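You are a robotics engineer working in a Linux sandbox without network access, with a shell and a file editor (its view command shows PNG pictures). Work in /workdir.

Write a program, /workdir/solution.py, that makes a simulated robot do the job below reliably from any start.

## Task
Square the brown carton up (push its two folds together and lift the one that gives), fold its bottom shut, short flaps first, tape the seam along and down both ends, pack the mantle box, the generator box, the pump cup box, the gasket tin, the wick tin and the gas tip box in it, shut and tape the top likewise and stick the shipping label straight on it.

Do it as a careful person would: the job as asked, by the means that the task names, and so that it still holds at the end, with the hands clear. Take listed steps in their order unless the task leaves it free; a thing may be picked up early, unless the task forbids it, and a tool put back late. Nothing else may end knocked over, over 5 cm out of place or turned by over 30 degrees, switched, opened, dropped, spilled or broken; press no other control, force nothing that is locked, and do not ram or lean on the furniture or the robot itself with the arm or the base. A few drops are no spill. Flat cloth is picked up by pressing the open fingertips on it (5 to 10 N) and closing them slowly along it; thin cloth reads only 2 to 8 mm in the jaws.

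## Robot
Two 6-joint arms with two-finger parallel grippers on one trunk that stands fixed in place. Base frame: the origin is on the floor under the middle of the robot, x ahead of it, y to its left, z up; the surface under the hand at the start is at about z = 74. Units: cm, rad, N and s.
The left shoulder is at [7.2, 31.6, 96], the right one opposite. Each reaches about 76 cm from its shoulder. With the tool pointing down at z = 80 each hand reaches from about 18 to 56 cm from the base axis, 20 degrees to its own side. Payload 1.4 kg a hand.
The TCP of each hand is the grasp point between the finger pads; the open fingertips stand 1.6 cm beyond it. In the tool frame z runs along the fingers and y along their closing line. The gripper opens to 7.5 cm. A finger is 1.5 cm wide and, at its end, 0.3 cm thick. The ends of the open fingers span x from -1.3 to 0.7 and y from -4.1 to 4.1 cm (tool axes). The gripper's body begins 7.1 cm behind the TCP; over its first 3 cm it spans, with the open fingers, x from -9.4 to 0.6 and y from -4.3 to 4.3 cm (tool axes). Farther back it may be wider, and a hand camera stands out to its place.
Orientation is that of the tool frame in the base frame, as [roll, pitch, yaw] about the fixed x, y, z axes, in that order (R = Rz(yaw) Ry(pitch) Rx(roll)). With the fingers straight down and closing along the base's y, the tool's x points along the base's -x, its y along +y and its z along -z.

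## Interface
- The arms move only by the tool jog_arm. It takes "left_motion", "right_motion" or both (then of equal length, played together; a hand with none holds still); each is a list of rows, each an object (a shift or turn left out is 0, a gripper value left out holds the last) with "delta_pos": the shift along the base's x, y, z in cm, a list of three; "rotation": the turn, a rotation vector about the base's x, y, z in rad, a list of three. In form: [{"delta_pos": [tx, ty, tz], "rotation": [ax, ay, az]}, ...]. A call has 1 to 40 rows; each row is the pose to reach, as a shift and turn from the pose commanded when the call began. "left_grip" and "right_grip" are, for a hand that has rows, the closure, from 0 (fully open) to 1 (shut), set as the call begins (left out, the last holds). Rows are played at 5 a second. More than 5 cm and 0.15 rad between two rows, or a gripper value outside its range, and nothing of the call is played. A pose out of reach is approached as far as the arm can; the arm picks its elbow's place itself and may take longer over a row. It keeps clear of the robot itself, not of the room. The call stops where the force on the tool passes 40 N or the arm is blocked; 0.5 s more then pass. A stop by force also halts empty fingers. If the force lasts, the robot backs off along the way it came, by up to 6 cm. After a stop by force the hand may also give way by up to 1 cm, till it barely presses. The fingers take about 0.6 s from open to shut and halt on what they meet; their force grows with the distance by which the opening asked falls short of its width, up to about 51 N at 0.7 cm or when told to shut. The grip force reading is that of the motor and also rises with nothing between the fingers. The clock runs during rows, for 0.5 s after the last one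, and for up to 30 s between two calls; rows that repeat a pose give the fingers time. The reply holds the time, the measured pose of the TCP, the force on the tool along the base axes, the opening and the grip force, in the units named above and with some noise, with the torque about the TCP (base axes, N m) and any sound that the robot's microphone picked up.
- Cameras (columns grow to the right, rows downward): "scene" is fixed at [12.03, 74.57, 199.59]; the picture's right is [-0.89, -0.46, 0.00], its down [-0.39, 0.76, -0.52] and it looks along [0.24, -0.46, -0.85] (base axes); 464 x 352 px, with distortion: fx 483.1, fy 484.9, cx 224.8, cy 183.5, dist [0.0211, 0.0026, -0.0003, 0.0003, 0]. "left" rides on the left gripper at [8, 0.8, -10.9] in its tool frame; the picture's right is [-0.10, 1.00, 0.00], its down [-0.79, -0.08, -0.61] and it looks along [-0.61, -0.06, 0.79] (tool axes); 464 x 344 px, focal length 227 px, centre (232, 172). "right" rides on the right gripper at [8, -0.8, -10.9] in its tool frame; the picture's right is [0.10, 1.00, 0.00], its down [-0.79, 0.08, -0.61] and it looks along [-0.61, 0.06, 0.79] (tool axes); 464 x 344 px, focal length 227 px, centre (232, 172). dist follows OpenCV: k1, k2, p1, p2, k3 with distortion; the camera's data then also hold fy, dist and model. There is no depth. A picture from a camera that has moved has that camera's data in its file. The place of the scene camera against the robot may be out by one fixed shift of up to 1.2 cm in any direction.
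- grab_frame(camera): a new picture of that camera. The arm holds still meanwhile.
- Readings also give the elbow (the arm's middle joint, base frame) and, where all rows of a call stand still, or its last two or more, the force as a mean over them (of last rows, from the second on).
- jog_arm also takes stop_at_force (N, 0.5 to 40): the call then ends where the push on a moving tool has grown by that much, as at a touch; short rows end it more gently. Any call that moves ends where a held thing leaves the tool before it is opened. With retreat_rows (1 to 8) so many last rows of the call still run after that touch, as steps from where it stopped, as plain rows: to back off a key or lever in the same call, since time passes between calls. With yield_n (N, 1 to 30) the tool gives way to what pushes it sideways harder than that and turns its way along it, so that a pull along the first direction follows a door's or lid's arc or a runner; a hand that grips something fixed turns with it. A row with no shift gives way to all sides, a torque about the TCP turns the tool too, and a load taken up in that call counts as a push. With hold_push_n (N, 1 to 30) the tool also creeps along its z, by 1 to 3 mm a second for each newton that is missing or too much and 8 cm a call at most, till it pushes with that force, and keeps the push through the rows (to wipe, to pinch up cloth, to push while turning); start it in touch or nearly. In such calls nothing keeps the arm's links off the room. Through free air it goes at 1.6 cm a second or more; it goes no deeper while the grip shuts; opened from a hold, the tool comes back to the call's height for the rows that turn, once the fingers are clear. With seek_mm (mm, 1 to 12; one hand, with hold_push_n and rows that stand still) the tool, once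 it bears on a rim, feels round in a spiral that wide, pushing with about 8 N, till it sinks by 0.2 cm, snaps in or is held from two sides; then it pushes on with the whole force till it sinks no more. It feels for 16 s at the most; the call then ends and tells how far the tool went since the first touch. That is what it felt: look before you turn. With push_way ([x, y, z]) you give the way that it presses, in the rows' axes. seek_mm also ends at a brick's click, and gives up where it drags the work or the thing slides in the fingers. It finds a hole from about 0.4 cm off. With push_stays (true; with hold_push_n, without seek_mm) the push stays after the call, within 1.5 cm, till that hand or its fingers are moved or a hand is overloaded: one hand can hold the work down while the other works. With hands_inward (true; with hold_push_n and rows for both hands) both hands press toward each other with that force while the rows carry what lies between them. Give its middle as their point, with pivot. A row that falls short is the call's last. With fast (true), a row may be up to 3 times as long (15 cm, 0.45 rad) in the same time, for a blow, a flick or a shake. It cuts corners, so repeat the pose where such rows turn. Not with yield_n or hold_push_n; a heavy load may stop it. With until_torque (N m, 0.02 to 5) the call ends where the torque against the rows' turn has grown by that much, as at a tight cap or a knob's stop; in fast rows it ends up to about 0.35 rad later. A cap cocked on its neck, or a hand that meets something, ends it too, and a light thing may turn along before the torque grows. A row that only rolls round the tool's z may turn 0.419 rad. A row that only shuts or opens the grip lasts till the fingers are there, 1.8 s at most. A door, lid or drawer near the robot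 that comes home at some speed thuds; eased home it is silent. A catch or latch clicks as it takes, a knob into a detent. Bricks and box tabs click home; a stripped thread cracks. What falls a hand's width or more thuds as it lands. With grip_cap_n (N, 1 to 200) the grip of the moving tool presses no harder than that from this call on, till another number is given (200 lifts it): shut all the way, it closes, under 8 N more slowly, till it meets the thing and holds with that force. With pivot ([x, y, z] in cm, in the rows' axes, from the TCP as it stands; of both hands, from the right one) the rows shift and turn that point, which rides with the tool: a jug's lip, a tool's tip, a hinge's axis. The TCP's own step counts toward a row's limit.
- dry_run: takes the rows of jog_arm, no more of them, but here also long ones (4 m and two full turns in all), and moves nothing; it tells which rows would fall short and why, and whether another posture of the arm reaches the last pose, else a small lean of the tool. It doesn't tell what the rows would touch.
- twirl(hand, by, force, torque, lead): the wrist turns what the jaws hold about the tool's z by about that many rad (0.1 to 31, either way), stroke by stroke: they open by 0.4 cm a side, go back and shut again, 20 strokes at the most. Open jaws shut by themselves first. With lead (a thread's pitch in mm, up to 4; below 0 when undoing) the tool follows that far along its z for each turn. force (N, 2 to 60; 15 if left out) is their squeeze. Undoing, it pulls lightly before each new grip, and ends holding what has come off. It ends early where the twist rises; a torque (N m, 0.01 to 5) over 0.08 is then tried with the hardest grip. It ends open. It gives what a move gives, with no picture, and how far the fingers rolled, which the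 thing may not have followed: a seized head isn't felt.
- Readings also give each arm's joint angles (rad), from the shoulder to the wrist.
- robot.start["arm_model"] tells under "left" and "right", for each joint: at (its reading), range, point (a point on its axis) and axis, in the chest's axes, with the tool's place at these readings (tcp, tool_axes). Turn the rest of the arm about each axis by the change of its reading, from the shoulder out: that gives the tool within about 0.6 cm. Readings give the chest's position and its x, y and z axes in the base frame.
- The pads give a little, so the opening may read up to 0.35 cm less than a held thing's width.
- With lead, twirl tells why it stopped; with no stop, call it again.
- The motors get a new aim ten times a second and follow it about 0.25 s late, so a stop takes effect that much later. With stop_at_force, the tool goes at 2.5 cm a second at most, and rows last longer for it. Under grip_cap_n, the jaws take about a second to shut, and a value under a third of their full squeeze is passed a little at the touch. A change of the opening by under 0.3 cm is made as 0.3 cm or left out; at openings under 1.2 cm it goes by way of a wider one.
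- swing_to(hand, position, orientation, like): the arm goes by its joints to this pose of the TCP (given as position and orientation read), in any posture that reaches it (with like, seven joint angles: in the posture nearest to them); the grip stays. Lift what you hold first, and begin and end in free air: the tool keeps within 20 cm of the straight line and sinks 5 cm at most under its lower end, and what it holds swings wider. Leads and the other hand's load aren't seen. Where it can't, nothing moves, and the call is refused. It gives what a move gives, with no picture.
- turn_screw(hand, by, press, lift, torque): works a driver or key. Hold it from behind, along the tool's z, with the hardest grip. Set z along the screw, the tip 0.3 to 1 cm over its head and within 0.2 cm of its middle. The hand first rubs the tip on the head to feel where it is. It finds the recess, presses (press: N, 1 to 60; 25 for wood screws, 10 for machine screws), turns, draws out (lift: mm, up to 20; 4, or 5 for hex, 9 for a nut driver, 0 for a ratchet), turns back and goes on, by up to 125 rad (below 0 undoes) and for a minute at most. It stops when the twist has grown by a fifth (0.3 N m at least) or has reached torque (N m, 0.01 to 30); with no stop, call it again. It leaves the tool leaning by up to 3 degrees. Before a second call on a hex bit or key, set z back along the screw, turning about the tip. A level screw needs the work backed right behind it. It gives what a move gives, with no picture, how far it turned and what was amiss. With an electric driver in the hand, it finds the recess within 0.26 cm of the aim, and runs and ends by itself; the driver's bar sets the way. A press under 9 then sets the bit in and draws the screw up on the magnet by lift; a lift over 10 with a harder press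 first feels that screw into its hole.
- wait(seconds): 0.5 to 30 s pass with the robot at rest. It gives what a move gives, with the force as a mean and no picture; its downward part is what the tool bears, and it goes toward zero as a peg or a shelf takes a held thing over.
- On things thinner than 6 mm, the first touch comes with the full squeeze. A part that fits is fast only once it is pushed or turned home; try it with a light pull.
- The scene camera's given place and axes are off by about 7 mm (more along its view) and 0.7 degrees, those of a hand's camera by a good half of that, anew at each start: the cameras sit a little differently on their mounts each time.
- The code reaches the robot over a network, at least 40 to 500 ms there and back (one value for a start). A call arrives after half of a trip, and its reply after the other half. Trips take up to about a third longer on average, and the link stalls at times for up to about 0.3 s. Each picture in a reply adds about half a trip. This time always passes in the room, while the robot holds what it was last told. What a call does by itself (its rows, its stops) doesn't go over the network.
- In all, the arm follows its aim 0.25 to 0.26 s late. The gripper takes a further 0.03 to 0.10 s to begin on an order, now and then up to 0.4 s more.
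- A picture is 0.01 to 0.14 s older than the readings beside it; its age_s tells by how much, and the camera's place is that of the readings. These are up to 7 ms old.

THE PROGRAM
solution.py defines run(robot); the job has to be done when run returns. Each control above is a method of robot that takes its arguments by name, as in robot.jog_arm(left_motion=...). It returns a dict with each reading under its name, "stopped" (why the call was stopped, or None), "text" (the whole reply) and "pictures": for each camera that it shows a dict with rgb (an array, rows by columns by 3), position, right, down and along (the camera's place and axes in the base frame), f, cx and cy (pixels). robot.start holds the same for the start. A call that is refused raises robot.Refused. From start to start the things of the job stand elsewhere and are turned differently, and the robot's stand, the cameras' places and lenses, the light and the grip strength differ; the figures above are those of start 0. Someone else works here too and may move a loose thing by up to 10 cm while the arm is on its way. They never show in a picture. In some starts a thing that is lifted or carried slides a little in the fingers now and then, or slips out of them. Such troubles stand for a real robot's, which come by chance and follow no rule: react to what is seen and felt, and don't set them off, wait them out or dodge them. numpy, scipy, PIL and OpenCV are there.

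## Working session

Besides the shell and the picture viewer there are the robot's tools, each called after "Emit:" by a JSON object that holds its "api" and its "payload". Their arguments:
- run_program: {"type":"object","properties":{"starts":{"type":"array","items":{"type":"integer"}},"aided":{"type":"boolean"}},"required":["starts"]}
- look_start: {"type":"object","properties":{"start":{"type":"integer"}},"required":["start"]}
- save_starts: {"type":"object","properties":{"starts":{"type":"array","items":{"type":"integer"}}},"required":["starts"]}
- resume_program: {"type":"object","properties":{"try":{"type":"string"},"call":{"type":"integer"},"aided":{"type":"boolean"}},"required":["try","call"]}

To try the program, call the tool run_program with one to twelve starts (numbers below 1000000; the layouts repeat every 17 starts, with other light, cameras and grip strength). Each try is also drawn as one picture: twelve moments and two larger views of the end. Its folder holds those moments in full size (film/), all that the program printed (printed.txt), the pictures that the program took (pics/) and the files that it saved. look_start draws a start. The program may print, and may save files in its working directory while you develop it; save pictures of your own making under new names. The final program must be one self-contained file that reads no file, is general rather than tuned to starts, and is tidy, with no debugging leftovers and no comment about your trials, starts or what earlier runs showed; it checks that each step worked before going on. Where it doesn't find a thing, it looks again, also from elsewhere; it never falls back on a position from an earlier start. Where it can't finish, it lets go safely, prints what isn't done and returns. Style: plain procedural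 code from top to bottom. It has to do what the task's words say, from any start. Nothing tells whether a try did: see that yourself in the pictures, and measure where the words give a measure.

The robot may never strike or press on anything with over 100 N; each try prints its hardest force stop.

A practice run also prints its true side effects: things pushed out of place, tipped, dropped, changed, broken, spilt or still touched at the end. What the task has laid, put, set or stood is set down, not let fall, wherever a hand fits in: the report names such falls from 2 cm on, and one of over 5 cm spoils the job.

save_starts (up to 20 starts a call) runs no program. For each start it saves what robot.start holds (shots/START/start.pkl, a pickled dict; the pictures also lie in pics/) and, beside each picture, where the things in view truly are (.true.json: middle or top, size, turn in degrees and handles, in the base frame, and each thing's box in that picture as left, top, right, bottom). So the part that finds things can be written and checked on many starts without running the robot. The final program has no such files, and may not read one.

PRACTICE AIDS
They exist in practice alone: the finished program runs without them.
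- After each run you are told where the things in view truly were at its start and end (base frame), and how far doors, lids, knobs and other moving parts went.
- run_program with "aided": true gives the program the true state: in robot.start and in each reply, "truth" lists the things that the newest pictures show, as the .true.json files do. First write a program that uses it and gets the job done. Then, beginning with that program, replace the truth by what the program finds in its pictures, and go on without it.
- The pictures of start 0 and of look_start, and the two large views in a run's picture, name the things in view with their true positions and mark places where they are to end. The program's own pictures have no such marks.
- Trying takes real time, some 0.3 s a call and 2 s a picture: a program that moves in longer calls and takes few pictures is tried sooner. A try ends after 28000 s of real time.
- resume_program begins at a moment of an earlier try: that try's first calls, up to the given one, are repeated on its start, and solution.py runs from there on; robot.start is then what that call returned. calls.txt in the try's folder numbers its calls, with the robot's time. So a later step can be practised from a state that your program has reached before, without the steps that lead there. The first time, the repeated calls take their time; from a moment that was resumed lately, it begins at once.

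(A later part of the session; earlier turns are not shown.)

```bash
cd /workdir; cat p/p3_views.py p/p4_fit.py p/p5_things.py
```

```text
# ---------------------------------------------------------------- pictures

FOCAL, CENTRE = 227.2, vec(231.5, 171.5)
MOUNT = {hand: (vec(8.0, 0.8 * s, -10.93), tool(vec(-0.6093, -0.0598 * s, 0.7907), vec(-0.0977 * s, 0.9952, 0)))
         for hand, s in SIDE.items()}
FINGER_ENDS = np.array([[0.6, -3.9, 1.5], [0.6, 3.86, 1.5]])          # of the open jaws, in the tool's axes
MARK = vec(46.5, 24, 75)
OWN_HAND = np.array([[168, 128], [186, 148], [182, 235], [275, 235], [275, 148], [292, 125], [320, 150], [400, 205],
                     [435, 260], [464, 344], [0, 344], [20, 265], [60, 210], [140, 152]])

white = {hand: np.zeros(2) for hand in SIDE}                 # each camera's colour cast


def make_view(hand, picture, jaws_open=True):
    """A picture with the joint readings that it was taken at and a mask of what the hand leaves free."""
    place, axes = MOUNT[hand]
    R = np.array([picture[key] for key in ('right', 'down', 'along')]).T @ axes.T
    q = inverse(hand, np.array(picture['position']) - R @ place + base_error[hand], R)
    rgb = np.asarray(picture['rgb'], np.uint8)
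    free = np.ones(rgb.shape[:2], np.uint8)
    cv2.fillPoly(free, [OWN_HAND], 0)
    if not jaws_open:
        free[125:, 100:364] = 0
    view = {'hand': hand, 'q': q + give(own_weight(hand, q)), 'rgb': rgb, 'free': free}
    view['camera'] = camera_pose(view)
    return view


def mounted(hand):
    """The camera's place and axes in the tool's."""
    return MOUNT[hand][0] + mount_error[hand][:3], MOUNT[hand][1] @ rotation(mount_error[hand][3:])


def camera_pose(view):
    p, R = forward(view['hand'], view['q'] + joint_error[view['hand']])[:2]
    place, axes = mounted(view['hand'])
    return p + R @ place, R @ axes


def project(camera, points):
    """Pixels of points; those behind the camera land far outside the picture."""
    local = (points - camera[0]) @ camera[1]
    return np.where(local[..., 2:] > 1, CENTRE + FOCAL * local[..., :2] / np.maximum(local[..., 2:], 1), -9999)


def sample(image, pixels):
    """Values of an image at an array of pixels with two leading axes; 0 outside."""
    return cv2.remap(image, pixels.astype(np.float32), None, cv2.INTER_LINEAR)


def features(view):
    """Rays to and descriptors of the distinct points of a picture."""
    points, codes = cv2.SIFT_create(0, 3, 0.015).detectAndCompute(cv2.cvtColor(view['rgb'], cv2.COLOR_RGB2GRAY), view['free'])
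    if len(points) < 2:
        return np.zeros((2, 3)) + Z, np.zeros((2, 128))
    rays = np.c_[(np.array([point.pt for point in points]) - 0.25 - CENTRE) / FOCAL, np.ones(len(points))]
    return rays / np.linalg.norm(rays, axis=1, keepdims=True), np.sqrt(codes / codes.sum(1, keepdims=True))


def epipolar(cameras, pairs):
    """By how many pixels each pair of rays misses meeting."""
    i, j, a, b = pairs
    places, axes = (np.array(part) for part in zip(*cameras))
    a, b, base = np.einsum('nij,nj->ni', axes[i], a), np.einsum('nij,nj->ni', axes[j], b), places[j] - places[i]
    return FOCAL * (np.cross(a, b) * base).sum(1) / np.sqrt((np.cross(base, a) ** 2 + np.cross(base, b) ** 2).sum(1))


def match(views):
    """Pairs of rays from two views that seem to show the same point."""
    found = [features(view) for view in views]
    parts = []
    for i, (rays, codes) in enumerate(found):
        for j, (other_rays, other_codes) in enumerate(found[:i]):
            unlike = 1 - codes @ other_codes.T
            best, two = unlike.argmin(1), np.partition(unlike, 1, axis=1)
            sure = (two[:, 0] < 0.6 * two[:, 1]) & (unlike.argmin(0)[best] == np.arange(len(best)))
            parts.append((np.full(sure.sum(), i), np.full(sure.sum(), j), rays[sure], other_rays[best[sure]]))
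    pairs = [np.concatenate(part) for part in zip(*parts)]
    near = np.abs(epipolar([view['camera'] for view in views], pairs)) < 28
    return [part[near] for part in pairs]


def finger_ends(views):
    """Pixels of the two fingertips, which stay dark while the background changes."""
    bright = np.percentile([view['rgb'].max(2) for view in views], 85, axis=0).astype(np.float32)
    ends = []
    for column, row in project(MOUNT[views[0]['hand']], FINGER_ENDS).round().astype(int):
        patch = cv2.resize(bright[row - 16:row + 24, column - 20:column + 20], None, fx=4, fy=4)
        dark = patch < (np.percentile(patch, 3) + np.median(patch[:60])) / 2
        _, parts, sizes, _ = cv2.connectedComponentsWithStats(dark.astype(np.uint8))
        rows, columns = np.nonzero(parts == 1 + sizes[1:, cv2.CC_STAT_AREA].argmax())
        ends.append((column - 20.375 + columns[rows < rows.min() + 12].mean() / 4, row - 16.375 + rows.min() / 4))
    return np.array(ends)


def improve(misses, x, prior, spread, scale, trust):
    """One robust Gauss-Newton step. misses(x) are in pixels; those far beyond the scale count little."""
    r = misses(x)
    J = np.array([(misses(x + 1e-4 * spread * e) - r) / 1e-4 for e in np.eye(len(x))]).T
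    weights = trust / scale ** 2 / (1 + (r / scale) ** 2) ** 2
    return x - spread * np.linalg.solve(J.T @ (J * weights[:, None]) + np.eye(len(x)), J.T @ (weights * r) + (x - prior) / spread)


def look(hand):
    picture = link['robot'].grab_frame(camera=hand)['pictures'][hand]
    return make_view(hand, picture, width(hand) > OPEN - 0.5)


def viewpoint(hand, target, offset):
    """A pose that puts the camera at an offset from the target and shows that clear of the fingers."""
    for nearer in (0, 3, 6, 9, 12):
        place = target + offset - nearer * outward(hand, target + offset)
        sight = tool(target - place, -outward(hand, target) - Z)
        R = turn(sight[:, 1], 17) @ sight
        if margin(hand, place - R @ MOUNT[hand][0], R) > 0.06:
            break
    return place - R @ MOUNT[hand][0], R


def watch(target, hands=SIDE, offset=vec(-16, 19, 26)):
    """Views of a place, each hand's from its own side."""
    swing({hand: [viewpoint(hand, target, offset * (1, SIDE[hand], 1))] for hand in hands}, jaws=dict.fromkeys(hands, OPEN), hold=3)
    return [look(hand) for hand in hands]


def adopt(errors):
    """Set the errors of both arms. The readings are true, or nearly so, at one mark on the table."""
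    for hand, values in zip(SIDE, errors.reshape(2, -1)):
        joint_error[hand], mount_error[hand], base_error[hand] = values[:6], values[6:12], ZERO
        mark = MARK * (1, SIDE[hand], 1)
        q = inverse(hand, mark, tool(-Z, -X))
        base_error[hand] = mark + values[12:] - forward(hand, q + values[:6] + give(own_weight(hand, q)))[0]


def calibrate(views):
    """Find the errors of the joints' readings and of the cameras' mounts from how the views agree."""
    pairs = match(views)
    if len(pairs[0]) < 200:
        raise Trouble('the pictures show too little to calibrate the arms')
    ends = {hand: finger_ends([view for view in views if view['hand'] == hand]) for hand in SIDE}

    def misses(errors):
        adopt(errors)
        tips = [project(mounted(hand), FINGER_ENDS) - ends[hand] for hand in SIDE]
        return np.r_[epipolar([camera_pose(view) for view in views], pairs), np.tile(np.ravel(tips), 40) / 2]

    spread = np.tile(np.r_[np.radians([0.3, 0.3, 0.3, 2, 1.7, 2]), [0.25] * 3, [0.004] * 3, [0.2] * 3], 2)
    errors, before = np.zeros(len(spread)), dict(base_error)
    for scale in (20, 14, 10, 6, 4, 3, 2, 1.5, 1, 1):
        errors = improve(misses, errors, 0, spread, scale, 0.08)
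    agreed = np.median(np.abs(misses(errors))) < 1.5
    for hand in SIDE:
        command[hand] = (command[hand][0] + base_error[hand] - before[hand], command[hand][1])
        aim[hand] = pose(hand) + (ZERO,)
    for view in views:
        view['camera'] = camera_pose(view)
    if not agreed:
        raise Trouble('the views do not agree')


# ---------------------------------------------------------------- finding things

HUES = {'tan': (57, 24, 0.16), 'red': (5, 24, 0.25), 'blue': (-125, 45, 0.13), 'green': (135, 35, 0.14),
        'yellow': (81, 11, 0.55), 'orange': (58, 18, 0.75)}          # hue, its tolerance, least saturation


def ramp(values, middle, span):
    return np.clip((values - middle) / span + 0.5, 0, 1)


def tones(view):
    return np.log(cv2.GaussianBlur(view['rgb'].astype(np.float32), (0, 0), 0.7) + 8)


def balance(views):
    """Take each camera's colour cast from the greys that fill most of its pictures."""
    for hand in SIDE:
        chroma = -np.diff(np.vstack([tones(view)[view['free'] > 0][::11] for view in views if view['hand'] == hand]))
        for radius in (0.25, 0.15, 0.1, 0.08, 0.08):
            white[hand] = np.median(chroma[np.linalg.norm(chroma - white[hand], axis=1) < radius], axis=0)


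def colour_map(view, colour):
    """How well each pixel has the colour, from 0 to 1."""
    if view.get('map for') != colour:
        tone = tones(view)
        a, b = np.moveaxis(-np.diff(tone) - white[view['hand']].astype(np.float32), 2, 0)
        saturation = np.hypot(a, b)
        if colour in HUES:
            hue, tolerance, least = HUES[colour]
            off = np.abs(wrapped(np.degrees(np.arctan2(b, a)) - hue))
            likeness = ramp(saturation, least, 0.6 * least) * ramp(-off, -tolerance, 0.6 * tolerance)
        else:
            wood = tone[..., 1][colour_map(view, 'tan') * view['free'] > 0.5]
            light = tone[..., 1] - (np.percentile(wood, 65) if len(wood) > 500 else np.median(tone[..., 1]))
            shade = {'white': ramp(light, 0.22, 0.15), 'black': ramp(-light, 0.4, 0.3), 'plain': 1}[colour]
            likeness = ramp(-saturation, -0.16, 0.1) * shade
        view['map'], view['map for'] = likeness, colour
    return view['map']


def edge_maps(view, colour, blur):
    """The slope of the colour's map, and the strength of any edges by twice their direction."""
    if 'edges' not in view:
        tone = tones(view)
        planes = np.dstack([tone.mean(2), -1.5 * np.diff(tone)])
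        dx, dy = (cv2.Sobel(planes, -1, i, 1 - i, scale=1 / 8) for i in (1, 0))
        doubled = np.dstack([(dx * dx - dy * dy).sum(2), 2 * (dx * dy).sum(2)])
        size = np.linalg.norm(doubled, axis=2, keepdims=True) ** 0.5
        view['edges'] = doubled / (size + 0.01) / (size + 0.07)
    if view.get('maps for') != (colour, blur):
        slopes = [cv2.Sobel(colour_map(view, colour), -1, i, 1 - i, scale=1 / 8) for i in (1, 0)]
        maps = np.dstack(slopes + [0.35 * view['edges']]) * view['free'][..., None]
        view['maps'], view['maps for'] = cv2.GaussianBlur(maps, (0, 0), blur) * np.float32(2.5 * math.hypot(blur, 1)), (colour, blur)
    return view['maps']


def covered(rays, corners, faces, before=np.inf):
    """Which rays meet one of the faces before so many of their lengths; all as seen from the camera."""
    hidden = np.zeros(len(rays), bool)
    for face in faces:
        v = corners[face]
        sides = np.cross(v, np.roll(v, -1, 0))
        normal = sides.sum(0)
        depth = normal @ v[0]
        hidden |= (rays @ sides.T * depth > 0).all(1) & (abs(depth) < before * np.abs(rays @ normal) + 1e-9)
    return hidden


def spots_along(corners, edges, count):
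    """About so many points on the edges: for each its two corners, and how far it lies from the first to the second."""
    lengths = [np.linalg.norm(corners[i] - corners[j]) for i, j in edges]
    spots = [(i, j, (k + 0.5) / n) for (i, j), length in zip(edges, lengths)
             for n in [math.ceil(count * length / sum(lengths))] for k in range(n)]
    return [np.array(column) for column in zip(*spots)]


def support(shapes, faces, spots, views, colour, blur):
    """How well the views bear out the edges of each of some like shapes, which is about 1 at best."""
    first, second, part = spots
    along = shapes[:, second] - shapes[:, first]
    points = shapes[:, first] + along * part[:, None]
    scores, count = np.zeros(len(shapes)), len(part) / 8
    for view in views:
        place = view['camera'][0]
        rays, corners = points[0] - place, shapes[0] - place
        seen = (sample(view['free'], project(view['camera'], points[:1]))[0] > 0) & ~covered(rays, corners, faces, 0.985)
        if seen.sum() < 5:
            continue
        across = np.cross(along[0, seen], rays[seen])
        across *= 0.008 * np.linalg.norm(rays[seen], axis=1, keepdims=True) / np.linalg.norm(across, axis=1, keepdims=True)
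        inward = 1.0 * covered(rays[seen] + across, corners, faces) - covered(rays[seen] - across, corners, faces)
        pixels = project(view['camera'], points[:, seen])
        tangent = project(view['camera'], points[:, seen] + 0.01 * along[:, seen]) - pixels
        dx, dy = np.moveaxis(tangent / (np.linalg.norm(tangent, axis=2, keepdims=True) + 1e-9), 2, 0)
        maps = np.moveaxis(sample(edge_maps(view, colour, blur), pixels), 2, 0)
        scores += (inward * (maps[0] * dy - maps[1] * dx) + maps[2] * (dy * dy - dx * dx) - 2 * maps[3] * dx * dy).sum(1) / 2
        count += seen.sum()
    return scores / count


def fit(model, x, spread, views, colour, rounds=16):
    """Fit a model, which maps parameters to corners and faces, to the views. Gives the parameters and their support."""
    x, scatter, random = np.array(x, float), np.diag(np.square(spread)), np.random.default_rng(0)
    prior = x.copy()
    corners, faces = model(x)
    spots = spots_along(corners, sorted({tuple(sorted(pair)) for face in faces for pair in zip(face, face[1:] + face[:1])}), 220)
    for blur in np.repeat([5, 3, 1.7, 0.8], rounds // 4):
        tries = np.vstack([x, random.multivariate_normal(x, scatter, 50 + 25 * len(x))])
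        scores = support(np.array([model(one)[0] for one in tries]), faces, spots, views, colour, blur)
        scores -= 0.004 * (((tries - prior) / spread) ** 2).sum(1)
        best = tries[np.argsort(-scores)[:len(tries) // 10]]
        scatter = 0.3 * scatter + 0.7 * (best - x).T @ (best - x) / len(best)
        x = best.mean(0)
    return x, scores.max()


def best_fit(model, starts, spread, views, colour, rounds=16):
    return max((fit(model, x, spread, views, colour, rounds) for x in starts), key=lambda found: found[1])


def prism(outline, low, high):
    """Corners and faces of an upright solid."""
    n = len(outline)
    sides = [[k, (k + 1) % n, n + (k + 1) % n, n + k] for k in range(n)]
    return np.vstack([outline + high * Z, outline + low * Z]), [list(range(n))] + (sides if low < high else [])


def rectangle(length, breadth):
    return np.array([[1, 1, 0], [-1, 1, 0], [-1, -1, 0], [1, -1, 0]]) * vec(length, breadth, 0) / 2


def circle(diameter):
    return np.array([[cos(angle), sin(angle), 0] for angle in range(0, 360, 24)]) * diameter / 2


def joined(*solids):
    starts = np.cumsum([0] + [len(corners) for corners, _ in solids])
    return (np.vstack([corners for corners, _ in solids]),
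            [[start + k for k in face] for start, (_, faces) in zip(starts, solids) for face in faces])


def placed(solid):
    """The model of a rigid thing, whose parameters are its x, y, heading and, if given, a change of height."""
    return lambda x: (solid[0] @ turn(Z, x[2]).T + vec(x[0], x[1], sum(x[3:])), solid[1])


CELL = 0.4
GRID = np.dstack(np.meshgrid(np.arange(14, 90, CELL), np.arange(-76, 76, CELL), [0], indexing='ij'))


def overhead(views, colour, height):
    """How well each cell of the grid has the colour, supposing that it lies at the height."""
    total, weight = 0, 0.05
    points = GRID + height * Z
    for view in views:
        pixels, sight = project(view['camera'], points), view['camera'][0] - points
        steep = sample(view['free'], pixels) * (sight[..., 2] / np.linalg.norm(sight, axis=2)) ** 4
        total, weight = total + steep * sample(colour_map(view, colour), pixels), weight + steep
    return (total / weight).astype(np.float32)


def likeliest(plan, outline, headings, allowed=1, rim=1.6):
    """Where and how turned an outline or a solid covers most of a plan, and least around it: x, y and heading."""
    corners, faces = outline if isinstance(outline, tuple) else prism(outline, 0, 0)
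    reach = math.ceil((np.linalg.norm(level(corners), axis=1).max() + rim) / CELL) + 2
    best = []
    for angle in headings:
        inner = np.zeros((2 * reach + 1,) * 2, np.uint8)
        cells = (corners @ turn(Z, angle).T)[:, 1::-1] / CELL + reach
        for face in faces:
            cv2.fillPoly(inner, [cells[face].round().astype(np.int32)], 1)
        around = (cv2.distanceTransform(1 - inner, cv2.DIST_L2, 3) < rim / CELL) & (inner == 0)
        response = cv2.filter2D(plan, -1, inner / inner.sum() - around / around.sum(), borderType=cv2.BORDER_CONSTANT) * allowed
        best.append((*GRID.reshape(-1, 3)[response.argmax(), :2], angle, response.max()))
    return np.array(max(best, key=lambda one: one[3]))


# ---------------------------------------------------------------- the things of the job

ORDER = {'mantle box': ('red', 7, 5, 3), 'generator box': ('blue', 9, 2.6, 2.4), 'pump cup box': ('green', 5, 4, 2.8),
         'gasket tin': ('yellow', 5, 5, 2.4), 'wick tin': ('black', 4.2, 4.2, 3.2), 'gas tip box': ('white', 4.2, 3.6, 2.6)}
ORDER_BOARD, TOOL_BOARD, FLAT, LABEL = rectangle(21, 32), rectangle(35, 30), rectangle(25.1, 37), rectangle(11.4, 7.6)
FEEDER_TOP, GUN_MIDDLE = 82.7, 78.1

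# The gun's red handle and hub as it lies, from its roller. The flat carton's short panel lies along its +y.
GUN = joined(prism(rectangle(12.6, 2.15) + vec(-22.85, 3.08, 0), 76.7, 79.5), prism(circle(7.3) + vec(-10.5, 5.86, 0), 80.45, 80.45))
FLAT_CARTON = joined(prism(rectangle(25.1, 21.75) - 7.625 * Y, 75.2, 75.2), prism(rectangle(24.8, 14.7) + 11.15 * Y, 74.9, 74.9))


def within(centre, radius):
    return np.linalg.norm(GRID[..., :2] - centre[:2], axis=2) < radius


def inside(outline, place, margin=0):
    """The cells of the grid that a rectangle covers, with a margin."""
    return (np.abs((GRID - vec(place[0], place[1], 0)) @ turn(Z, place[2])) <= outline.max(0) + margin).all(2)


def least_score(name):
    return 0.13 if ORDER[name][0] == 'black' else 0.2


def fit_item(name, views, guess):
    colour, length, breadth, height = ORDER[name]
    solid = prism(circle(length) if 'tin' in name else rectangle(length, breadth), BOARD + height * (colour == 'white'), BOARD + height)
    starts = [np.r_[guess[:2], guess[2] + quarter, 0] for quarter in (0, 90)[:1 + (0 < length - breadth < 1.5)]]
    return best_fit(placed(solid), starts, [0.6, 0.6, 8, 0.15], views, colour)


def find_item(name, views, allowed):
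    colour, length, breadth, height = ORDER[name]
    outline, headings = (circle(length), [0]) if 'tin' in name else (rectangle(length, breadth), range(0, 180, 15))
    return fit_item(name, views, likeliest(overhead(views, colour, BOARD + height - 0.5), outline, headings, allowed))


def find_gun(views, allowed):
    guess = likeliest(overhead(views, 'red', 80), GUN, range(-60, 61, 6), allowed)
    return fit(placed(GUN), guess[:3], [0.8, 0.8, 3], views, 'red')


def find_label(views, allowed):
    guess = likeliest(overhead(views, 'white', FEEDER_TOP), LABEL, range(-45, 46, 9), allowed)
    return fit(placed(prism(LABEL, FEEDER_TOP, FEEDER_TOP)), np.r_[guess[:3], 0], [0.7, 0.7, 5, 0.2], views, 'white')


def find_board(outline, views, allowed, headings):
    guess = likeliest(overhead(views, 'tan', BOARD), outline, headings, allowed, rim=2.5)
    return fit(placed(prism(outline, TABLE, BOARD)), guess[:3], [1, 1, 3], views, 'tan')


def find_flat(views, allowed):
    guess = likeliest(overhead(views, 'tan', 75) * allowed, FLAT, range(-90, 90, 4), rim=2.5)
    return best_fit(placed(FLAT_CARTON), [guess[:3], guess[:3] + (0, 0, 180)], [0.8, 0.8, 2.5], views, 'tan')


def sheet_foot(views):
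    """How near the instruction sheet comes."""
    sheet = cv2.erode(overhead(views, 'white', TABLE), np.ones((3, 15))) > 0.5
    return GRID[..., 0][sheet & (np.abs(GRID[..., 1]) < 18) & (GRID[..., 0] > 60)].min(initial=80) - CELL


def open_carton(rim):
    """The model of a standing carton: its x, y, heading and shear, and how far its far, near, left and right flaps are folded."""
    def model(x):
        ahead, left = direction(x[2]), direction(x[2] + 90 + x[3])
        corners, faces = prism(vec(x[0], x[1], 0) + rectangle(22.6, 15.6)[:, :2] @ (ahead, left), TABLE, rim)
        flaps = []
        for (i, j), angle, drop in zip(((3, 0), (1, 2), (0, 1), (2, 3)), x[4:], (CARD, CARD, 0, 0)):
            along = unit(corners[j] - corners[i])
            inward = cross(Z, along)
            a, b = corners[[i, j]] + 0.15 * inward - drop * Z + np.outer((0.3 + drop, -0.3 - drop), along)
            reach = FLAP * (Z * cos(angle) + inward * sin(angle))
            flaps.append((np.array([a, b, b + reach, a + reach]), [[0, 1, 2, 3]]))
        return joined((corners, faces[1:]), *flaps)
    return model
```

```bash
cd /workdir; cat p/p6_job.py p/p7_fold.py
```

```text
# ---------------------------------------------------------------- looking round

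SURVEY = np.array([[0.89, -0.22, 1.59, 1.32, 2.13, -0.49], [0.68, -0.19, 1.93, 1.4, 2.36, -1.0],
                   [1.0, -0.06, 2.47, 1.24, 2.45, -0.47], [0.62, 0.11, 2.37, -0.23, 2.34, -1.66],
                   [0.08, 0.66, 0.88, 1.41, 1.03, -0.98], [0.34, 0.55, 0.97, 1.18, 1.64, 0.56],
                   [0.08, 0.74, 0.95, 1.42, 0.82, 1.33], [-0.22, 0.34, 1.34, 1.13, 1.52, 1.49],
                   [0.08, 0.56, 1.49, 0.59, 0.85, 1.43], [0.06, -0.27, 2.52, 0.27, 1.02, 1.28],
                   [-0.53, -0.58, 2.1, 1.18, 0.96, 0.71], [-0.38, -0.31, 1.56, 1.35, 1.28, 0.3]])
known = {}                        # where things were seen last, or are expected: x, y, heading and more


def survey():
    """Look round with both hands, calibrate the arms on these views and find everything; if need be, again from elsewhere."""
    views = []
    for change in (0, 0.1, -0.1):
        for q in SURVEY:
            swing({hand: [forward(hand, q + change * vec(0.5, -0.5, 0, -0.5, 1, -2))[:2]] for hand in SIDE},
                  jaws=dict.fromkeys(SIDE, OPEN), hold=3)
            views = views[-31:] + [look(hand) for hand in SIDE]
        try:
            calibrate(views)
            balance(views)
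            return take_stock(views)
        except Trouble as trouble:
            last_trouble = trouble
    raise last_trouble


def take_stock(views):
    def note(name, found, least=0.25):
        if found[1] < least:
            raise Trouble('the %s is not to be seen' % name)
        known[name] = found[0]

    coloured = [name for name in ORDER if ORDER[name][0] in HUES]
    for name in coloured:
        note(name, find_item(name, views, GRID[..., 1] > 0), least_score(name))
    middle = np.median([known[name] for name in coloured], axis=0)
    note('order board', find_board(ORDER_BOARD, views, within(middle, 9), range(0, 180, 4)))
    for name in ORDER.keys() - coloured:
        note(name, find_item(name, views, inside(ORDER_BOARD, known['order board'])), least_score(name))
    note('gun', find_gun(views, GRID[..., 1] < 0))
    note('label', find_label(views, within(known['gun'][:2] - (14, 10), 16)))
    note('tool board', find_board(TOOL_BOARD, views, within(known['label'][:2] + (0.5, 8.5), 4), known['label'][2] + np.arange(-6, 7, 2)))
    known['sheet'] = sheet_foot(views)
    known['table edge'] = known['tool board'][0] - 19.5
    note('flat carton', find_flat(views, room_map() > 0))


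def room_map():
    """How far each cell between the boards is from them."""
    between_boards = (GRID[..., 1] > known['tool board'][1]) & (GRID[..., 1] < known['order board'][1])
    free = between_boards & ~inside(ORDER_BOARD, known['order board']) & ~inside(TOOL_BOARD, known['tool board'])
    return CELL * (cv2.distanceTransform(free.astype(np.uint8), cv2.DIST_L2, 5) - cv2.distanceTransform(1 - free.astype(np.uint8), cv2.DIST_L2, 5))


def free_place(outline, wish, room=1.5):
    """The place beside the wished one where an outline has so much room between the boards, or the most."""
    rim = np.vstack([np.linspace(a, b, 40) for a, b in zip(outline, np.roll(outline, 1, 0))]) @ turn(Z, wish[2]).T
    shifts = np.arange(-20, 20, 0.25)
    cells = (rim[:, :2] + wish[:2] + shifts[:, None, None] * Y[:2] - GRID[0, 0, :2]) / CELL
    rooms = sample(room_map(), cells[..., ::-1]).min(1)
    return wish + shifts[np.argmax(np.minimum(rooms, room) - 0.01 * np.abs(shifts))] * Y


def frame(place, z=0):
    """Middle, forward axis and left axis of something that lies level."""
    return vec(place[0], place[1], z), direction(place[2]), direction(place[2] + 90)


# ---------------------------------------------------------------- squaring the carton

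def see_flat():
    for offset in (vec(-14, 19, 33), vec(-20, 14, 38), vec(-8, 22, 30)):
        views = watch(frame(known['flat carton'], TABLE)[0], offset=offset)
        place, score = fit(placed(FLAT_CARTON), known['flat carton'], [1.5, 1.5, 4], views, 'tan')
        if score < 0.33:
            place, score = find_flat(views, room_map() > 0)
        if score > 0.33:
            known['flat carton'] = vec(place[0], place[1], wrapped(place[2]))
            return known['flat carton']
    raise Trouble('the flat carton is not to be seen')


def drag_flat(start, goal):
    """Press a finger of each hand on the flat carton and slide it, keeping off the boards."""
    mean = (start[2] + goal[2]) / 2
    apart = min(13, 10.3 / max(0.1, abs(sin(mean))))
    way = [start] + [free_place(FLAT, place) for place in np.linspace(start, goal, 7)[1:-1]] + [goal]

    def spot(hand, place):
        return frame(place, 75)[0] + turn(Z, place[2] - mean) @ vec(0, apart * SIDE[hand], 0)

    def press(place, up=0, force=0, drag=0):
        def waypoint(hand):
            p, along = spot(hand, place) + up * Z, unit(spot(hand, goal) - spot(hand, start))
            return leaning(hand, p, tool(tilted(outward(hand, p), 10), -X), drag * along - force * Z)
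        return waypoint

    swing({hand: [press(start, 5)(hand)] for hand in SIDE}, jaws=dict.fromkeys(SIDE, 0))
    both(press(start, 1.2), step=1)
    both(press(start), press(start, 0, 7), step=0.4)
    both(*[press(place, 0, 7, 3) for place in way], step=0.9, hold=2)
    both(press(goal), press(goal, 6), step=1.5)


def lay_out():
    """Bring the flat carton to where both hands can work on it. Large turns are made in steps, near the table's edge."""
    for _ in range(12):
        place = see_flat()
        if abs(place[2]) > 35:
            x = max(39, known['table edge'] + 11)
            goal = free_place(FLAT, vec(x, place[1], place[2] - (35 if abs(place[0] - x) < 3 else 10) * np.sign(place[2])))
        else:
            goal = free_place(FLAT, vec(min(51, known['sheet'] - 13.3), place[1], 0))
        if (np.abs(place - goal) < (1.5, 2, 5)).all():
            return
        drag_flat(place, goal)
        known['flat carton'] = goal
    raise Trouble('the flat carton does not slide into place')


def on_flap(ahead, left, pitch):
    """Axes for jaws that take the flat carton's near flap by its faces."""
    return tool(tilted(ahead, 90 - pitch) * cos(12) + left * sin(12), -left)


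def hook_flap():
    """Get a finger of the right hand under the upper layer's long flap while the left holds the carton, and grip it."""
    for _ in range(4):
        middle, ahead, left = frame(known['flat carton'], TABLE)
        R = on_flap(ahead, left, 33)

        def finger(along, up, force=ZERO, R=R, opening=OPEN):
            return tipped(middle - 6.5 * left + along * ahead + up * Z + (opening / 2 + 0.3) * R[:, 1] * np.sign(R[2, 1]), R, force)

        def pin(aside, up, force=0):
            return leaning('left', middle + (aside - 0.5) * left + 2.5 * ahead + up * Z, tool(0.45 * ahead - 0.9 * left - Z, -ahead), -force * Z)

        swing({'left': [pin(12, 10)], 'right': [finger(-13, 9)]}, jaws={'left': 0, 'right': OPEN})
        move({'left': [pin(0, 3)], 'right': [finger(-14, 2.5)]}, step=1.5)
        move({'left': [pin(0, 0.8), pin(0, 0.8, 12)], 'right': [finger(-14, 0.5), finger(-14, -0.9)]}, step=0.35, hold=1)
        floor = pose('right')[0][2] - finger(0, 0)[0][2]
        go('right', finger(-14, floor + 0.6), finger(-13, floor + 0.15), finger(-11, floor + 0.25), step=0.4)
        edge = (pose('right')[0] - finger(0, 0)[0]) @ ahead
        go('right', finger(edge + 0.1, floor + 1.4, ahead + Z), finger(edge + 3, floor + 0.9, 4 * ahead + Z), step=0.4)
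        depth = (pose('right')[0] - finger(0, 0)[0]) @ ahead
        go('right', finger(depth, floor + 0.7), step=0.4)
        go('left', pin(0, 0.8), pin(0, 4), pin(12, 10), step=2)
        go('right', finger(depth + 1.2, floor + 7.5, R=on_flap(ahead, left, 29), opening=0.4), jaws=0, step=1, hold=4)
        if 0.12 < width('right') < 0.45:
            return
        go('right', finger(depth, floor + 1.5), finger(-14.5, 1.5), finger(-14, 9), jaws=OPEN, step=0.8)
        lay_out()
    raise Trouble('the flap of the flat carton cannot be gripped')


def square_up():
    """Press the two folds toward each other and raise the upper layer, on past square because the card springs back."""
    _, ahead, left = frame(known['flat carton'])
    far = level(pose('right')[0]) + TABLE * Z + 24.7 * left + 23.5 * ahead            # where the left fold meets the table
    shift = far[1] - free_place(rectangle(25, 22), vec(far[0] - 12.5, min(far[1], 8) - 11, 0))[1] - 11

    def opened(angle, push=0, gap=0, up=0):
        pitch, bend = np.interp(angle, [15, 75], [24, 0]), np.interp(angle, [30, 75, 100, 130], [0, 12, 10, 13])
        along, normal = np.array([ahead, Z]) @ turn(left, pitch).T
        fold = far - 12.9 * along - np.interp(angle, [30, 90], [0, shift]) * left + CARD * normal
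        held = fold - (15 * cos(angle) + 9.5) * left - 12 * along + (15 * sin(angle) + 0.4 + 7 * sin(bend)) * normal
        stop = fold - 2 * along
        force = push * unit(held - stop + np.interp(angle, [0, 40], [4, 0]) * normal)
        R = tool(0.4 * ahead - np.interp(angle, [40, 100], [0.05, 0.8]) * left - Z, -ahead)
        tip = stop + (0.6 + gap) * left + R[:, 2] * min(stop[2] - 74.5, 3) / -R[2, 2]
        twist = turn(ahead, np.interp(angle, [2, 15, 40, 65], [0, 6, 6, 0]))
        return {'left': tipped(tip + up * Z, R, force),
                'right': (held, twist @ on_flap(ahead, left, pitch + bend), -force - np.interp(angle, [70, 100], [0, 7]) * Z)}.get

    swing({'left': [opened(2, gap=3.5, up=7)('left')], 'right': [opened(2)('right')]})
    go('left', opened(2, gap=3)('left'), step=1.5)
    go('left', opened(2)('left'), step=0.6)
    both(opened(2, 6), step=0.6)
    both(*[opened(angle, push) for angle, push in ((15, 7), (30, 8), (50, 8), (65, 7), (80, 6), (100, 4))], step=0.7, hold=2)
    both(opened(100, gap=5, up=4), opened(110, gap=12, up=10), opened(128, gap=17, up=18), step=1, hold=2)
    go('right', opened(110)('right'), opened(90)('right')[:2], step=1.2)
    if width('right') < 0.12:
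        raise Trouble('the carton slipped from the fingers')


def stand_up():
    """Hang the squared carton from its flap, turn it lengthwise and set it down bottom up."""
    def held(pitch, yaw):
        return turn(Z, -yaw) @ turn(Y, pitch) @ on_flap(X, Y, 0)

    known['carton'], known['rim'] = np.r_[folding_place(), 0, 0, 0, 0, -5], BOTTOM_UP
    middle, ahead, left = frame(known['carton'], 99.2)
    p, end, R = aim['right'][0], middle + ahead - 8.4 * left, held(96, 90 - known['carton'][2])
    go('right', (p + 7 * Z, held(25, 0)), (vec(39, p[1], 106), held(60, 0)), (vec(35, p[1] - 3, 105), held(76, 35)),
       (vec(38, end[1], 105), R), (end + 3 * Z, lean('right', end + 3 * Z, R, 0.04)), step=1.5, angle=0.07)
    go('right', (end, R), step=0.5, hold=2)
    grip('right', 3)
    go('right', (end + vec(-3, 0, 6), turn(Y, -10) @ R))
    see_carton((2, 2, 4, 10, 4, 4, 4, 6))


# ---------------------------------------------------------------- folding the flaps

FAR, NEAR, LEFT, RIGHT = range(4)
BOTTOM_UP, UPRIGHT = 91.65, 84.3          # height of the upper creases


def see_carton(spread=(1.5, 1.5, 5, 1.5, 3, 3, 3, 3), hands=SIDE):
    """Look where the standing carton is and how its flaps stand."""
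    model, views = open_carton(known['rim']), []
    for offset in (vec(-15, 24, 26), vec(-22, 20, 32), vec(-6, 27, 28)):
        views += watch(frame(known['carton'], known['rim'])[0], hands, offset)
        place, score = fit(model, known['carton'], spread, views, 'tan', 24)
        if score < 0.2:
            starts = [known['carton'] + np.r_[x, y, np.zeros(6)] for x in (-7, 0, 7) for y in (-7, 0, 7)]
            rough = best_fit(model, starts, np.maximum(spread, (3, 3, 10, 0, 0, 0, 0, 0)), views, 'tan', 20)[0]
            place, score = best_fit(model, [place, rough], spread, views, 'tan', 24)
        if score > 0.165:
            known['carton'] = place
            return views
    raise Trouble('the carton is not to be seen')


def see_flap(side, expected):
    """Look how far a flap that was just worked on stands folded."""
    def evidence(angle):
        corners, faces = open_carton(known['rim'])(np.where(np.arange(8) == 4 + side, angle, known['carton']))
        face = faces[4 + side]
        spots = spots_along(corners, list(zip(face[1:], face[2:] + face[:1])), 48)
        return support(corners[None], faces, spots, views, 'tan', 2)[0] + 0.06 * (angle > expected - 12)

    before, known['carton'][4 + side] = known['carton'][4 + side], expected
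    views = see_carton()
    known['carton'][4 + side] = max(np.arange(before, min(expected + 32, 96), 3), key=evidence)


def folding_place():
    """Near where the carton will be taped, with its near wall on the table."""
    ahead = max(0, known['table edge'] - 30)
    return free_place(rectangle(25, 17), vec(41.5 + ahead, -6 + ahead, 6), 1)


def off_place(place, tolerance):
    """Whether the carton stands too far from a place."""
    return (np.abs(known['carton'][:3] - place) > tolerance).any()


def hinge(side, place=None):
    """The middle of a flap's crease, and the outward normal of the wall under it."""
    place = known['carton'] if place is None else place
    middle, ahead, left = frame(place, known['rim'])
    across, sign = direction(place[2] + 90 + place[3]), 1 if side in (FAR, LEFT) else -1
    if side in (FAR, NEAR):
        return middle + sign * (HALF_LENGTH + CARD / 2) * ahead - CARD * Z, sign * cross(across, Z)
    return middle + sign * (HALF_WIDTH + CARD / 2) * across, sign * left


def on_arc(side, angle, radius, off=0):
    """A point on a flap that is folded by the angle, or so far off its outer face."""
    crease, out = hinge(side)
    return crease + radius * (Z * cos(angle) - out * sin(angle)) + off * (out * cos(angle) + Z * sin(angle))


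def lead(sides, places):
    """Take the carton by upright flaps, one for each hand, and lead it through the places."""
    def edge(hand, place, up=0):
        crease, out = hinge(sides[hand], place)
        along = cross(out, Z) * (1 if sides[hand] == LEFT else -1)
        back = 3 if sides[hand] == NEAR else 0
        p = crease + (6.4 + up) * Z - (back + 0.5 * up) * along
        options = [(p, tool(tilted(along, pitch), -along)) for pitch in range(20 + 3 * back, 56, 3)]
        return max(options, key=lambda option: min(margin(hand, *option), 0.08))

    start = known['carton']
    swing({hand: [edge(hand, start, 6) if hand in sides else parked(hand)] for hand in SIDE}, jaws=dict.fromkeys(sides, 5))
    move({hand: [edge(hand, start)] for hand in sides}, step=0.8)
    move({hand: [edge(hand, start)] for hand in sides}, jaws=dict.fromkeys(sides, 0), hold=4, grip_cap_n=200)
    if all(width(hand) > 0.12 for hand in sides):
        move({hand: [edge(hand, place, 0.3) for place in places] for hand in sides}, step=0.7, angle=0.04, hold=2)
        known['carton'] = np.r_[places[-1], start[4:]]
    move({hand: [edge(hand, known['carton'])] for hand in sides}, jaws=dict.fromkeys(sides, 3), hold=3)
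    move({hand: [edge(hand, known['carton'], 6)] for hand in sides})
    see_carton((1.2, 1.2, 4, 2 * len(sides) - 1, 4, 4, 5, 5))


def carry_to(place):
    lead({'left': LEFT} if known['carton'][1] + place[1] > -4 else {'right': RIGHT}, [np.r_[place, known['carton'][3]]])


def true_up():
    """Work the walls to and fro till they stay square."""
    for _ in range(4):
        if abs(known['carton'][3]) < 4:
            return
        past = -13 * np.sign(known['carton'][3])
        lead({'left': NEAR, 'right': RIGHT}, [np.r_[folding_place(), shear] for shear in (past, 0)])
    raise Trouble('the carton does not stay square')


def brace(hand, side, gap=0, up=0, force=0, place=None):
    """Fingertips against a wall, just under its crease."""
    crease, out = hinge(side, place)
    own = direction(heading(out) + 90) * np.sign(direction(heading(out) + 90)[1]) * SIDE[hand]
    if side == FAR:
        R, normal = tool(out - 0.28 * own - Z, -out), unit(out + Z)
        return leaning(hand, crease - 1.5 * own + 2.1 * R[:, 2] + (0.8 + gap) * normal + up * Z, R, -0.8 * force * normal)
    if side == NEAR:
        R, p = tool(-1.1 * out - 0.2 * own - Z, own), crease + (0.4 + gap) * out + (up - 1) * Z
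    else:
        R, p = tool(-(1.5 if known['rim'] == BOTTOM_UP else 1.2) * out + 0.05 * up * X - Z, -Z), crease + (0.4 + gap) * out + (up - 1.8) * Z
    return leaning(hand, p + 0.4 * up * SIDE[hand] * Y, R, -force * out)


def slide_to(place):
    """Clamp the long walls and slide the carton."""
    def clamp(where, gap=0, up=0, force=0):
        return lambda hand: brace(hand, LEFT if hand == 'left' else RIGHT, gap, up, force, where)

    start, goal = known['carton'], np.r_[place, known['carton'][3:]]
    swing({hand: [clamp(start, 2.5, 11)(hand)] for hand in SIDE}, jaws=dict.fromkeys(SIDE, 6))
    both(clamp(start, 2.5), step=2)
    both(clamp(start), clamp(start, 0, 0, 4), clamp(goal, 0, 0, 4), clamp(goal), step=0.5, angle=0.03, hold=2)
    both(clamp(goal, 2.5), clamp(goal, 2.5, 11))
    known['carton'] = goal
    see_carton()


def fold_far_flap():
    """The left hand bears on the flap's edge and then on its face, while the right backs the near wall."""
    _, ahead, left = frame(known['carton'])

    def pull(angle):
        return np.interp(angle, [30, 50, 70, 90], [0, 2.4, 1.6, 0])

    def finger(angle, up=0, share=1):
        z = unit(np.interp(angle, [0, 40, 90], [0.95, 0.9, 0.35]) * ahead - 0.45 * left - Z)
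        R, force = tool(z, left), -share * (np.interp(angle, [0, 10, 30, 60, 90, 110], [7, 8, 6, 4.5, 5.5, 7]) * Z + pull(angle) * ahead)
        if angle <= 40:
            return on_arc(FAR, angle, FLAP) + z + 0.4 * R[:, 1] * np.sign(R[2, 1]) + up * Z, R, force
        return leaning('left', on_arc(FAR, angle, np.interp(angle, [80, 120], [5.7, 5]), 0.4) + up * Z, R, force)

    swing({'right': [brace('right', NEAR, 3, 11)], 'left': [finger(0, 5, 0)]}, jaws=dict.fromkeys(SIDE, 0))
    move({'right': [brace('right', NEAR, 2.5), brace('right', NEAR)], 'left': [finger(0, 4, 0), finger(0, 3, 0)]}, step=1.3)
    angles = range(0, 121, 10)
    move({'left': [finger(0, 0, 0)] + [finger(angle) for angle in angles],
          'right': [brace('right', NEAR, force=0.8 * pull(angle)) for angle in (0, *angles)]}, step=0.6, hold=2)
    move({'left': [finger(100, 0, 0.4), finger(90, 0, 0), finger(80, 4, 0), finger(60, 9, 0)],
          'right': [brace('right', NEAR, gap, up) for gap, up in ((1, 0), (2, 0), (4, 5), (4, 11))]}, step=1.5)


def fold_flap(side):
    """One hand pushes the flap over while the other backs the opposite wall."""
    long = side != NEAR
    hand, other = ('left', 'right') if side == LEFT else ('right', 'left')
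    crease, out = hinge(side)
    if long:                       # a level finger keeps its hold on the flap, so that the carton cannot tip
        way, camera = direction(-76 * SIDE[hand]), 0.6 * X - Z
        strokes = [(-0.5, 5, 82, 1, 0), (0.8, 5, 82, 7.5, 3.5), (2.5, 4.9, 80, 7, 4), (4, 4.3, 68, 4.5, 4.5), (4.9, 2.6, 52, 1.5, 5.5),
                   (5.2, -0.4, 36, 0, 6.5)]
    else:
        way, camera = unit(0.4 * Y - out), out
        strokes = [(-0.5, 6.2, 57, 1, 0), (0.8, 6.2, 57, 5.5, 0.3), (2.8, 5.5, 54, 5, 1.3), (4.3, 4.4, 50, 3.4, 2.6), (5, 2.6, 45, 1.1, 4.1),
                   (5.2, 0.4, 38, 0, 4.9)]

    def finger(inward, up, pitch, push=0, press=0):
        return leaning(hand, crease - inward * out + up * Z, tool(tilted(way, pitch), camera), -push * out - press * Z)

    def backing(gap, up=0, push=0):
        return brace(other, side ^ 1, gap, up, 0.9 * push)

    swing({hand: [finger(-4, 11, 55)], other: [backing(2.5, 11)]}, jaws={hand: 0, other: 6 if long else 0})
    move({hand: [finger(-3, *strokes[0][1:3])], other: [backing(2.5)]}, step=2)
    move({hand: [finger(*stroke) for stroke in strokes],
          other: [backing(gap, 0, stroke[3]) for stroke, gap in zip(strokes, (0, 0, 0, 0, 1, 2))]}, step=0.6, angle=0.05, hold=2)
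    move({hand: [finger(5, 2, 40), finger(2.5, 5.5, 45), finger(-1, 11, 45)], other: [backing(2.5, up) for up in (0, 2, 11)]}, step=1.5)


def crease_flap(side):
    """Pinch a folded short flap against its own wall, so that it springs back no higher than level."""
    crease, out = hinge(side)
    left = frame(known['carton'])[2]

    def jaws(depth, inward, force=0):
        p, R, _ = leaning('right', crease - 3.6 * left - depth * Z, tool(-Z - 0.06 * left, -left))
        slant = max(depth, 0) * (R[:, 2] @ out) / -R[2, 2]
        return p + (0.7 * slant - inward) * out, R, -force * Z

    swing({'right': [jaws(-11, 1.3)], 'left': [parked('left')]}, jaws={'right': 5.2})
    go('right', jaws(-5, 1.3))
    for depth, inward, opening in ((-1.2, 1.3, 5.2), (-1.2, 1.1, 6.4), (2.4, 1.1, 6.4), (2.4, 1.1, 4.4), (4.9, 1.2, 4.4), (4.9, 0.8, 2)):
        go('right', jaws(depth, inward, 2.5), jaws=opening, step=0.6, hold=2)
    for depth, opening in ((4.6, 4.6), (3.4, 5.6), (1.8, 6.6), (-2, OPEN)):
        go('right', aim['right'][:2], jaws(depth, 1.3), jaws=opening, step=0.4)
    go('right', jaws(-11, 1.3))


def fold_flaps():
    """Short flaps first. Each step is chosen from how the flaps are seen to stand."""
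    for _ in range(24):
        angles = known['carton'][4:]
        untouched = max(angles[LEFT], angles[RIGHT]) < 20
        creased = min(angles[FAR], angles[NEAR]) >= 74
        wanted = taping_place() - (1.1, 0, 0.5) if creased else folding_place()      # the long flaps push it on a little
        if untouched and off_place(wanted, (1.2, 1.5, 3) if creased else (3, 3, 9)):
            carry_to(wanted)
            continue
        for side, least, expected, work in ((FAR, 40, 70, lambda _: fold_far_flap()), (NEAR, 35, 50, fold_flap),
                                            (NEAR, 74 * untouched, 88, crease_flap), (FAR, 74 * untouched, 88, crease_flap),
                                            (LEFT, 38, 50, fold_flap), (RIGHT, 38, 50, fold_flap)):
            if angles[side] < least:
                work(side)
                see_flap(side, expected)
                break
        else:
            return
        if side == LEFT and known['carton'][4 + LEFT] < 20:                         # it has jammed on a short flap
            crease_flap(FAR)
            see_carton()
            crease_flap(NEAR)
            see_carton()
    raise Trouble('the flaps do not fold')
```

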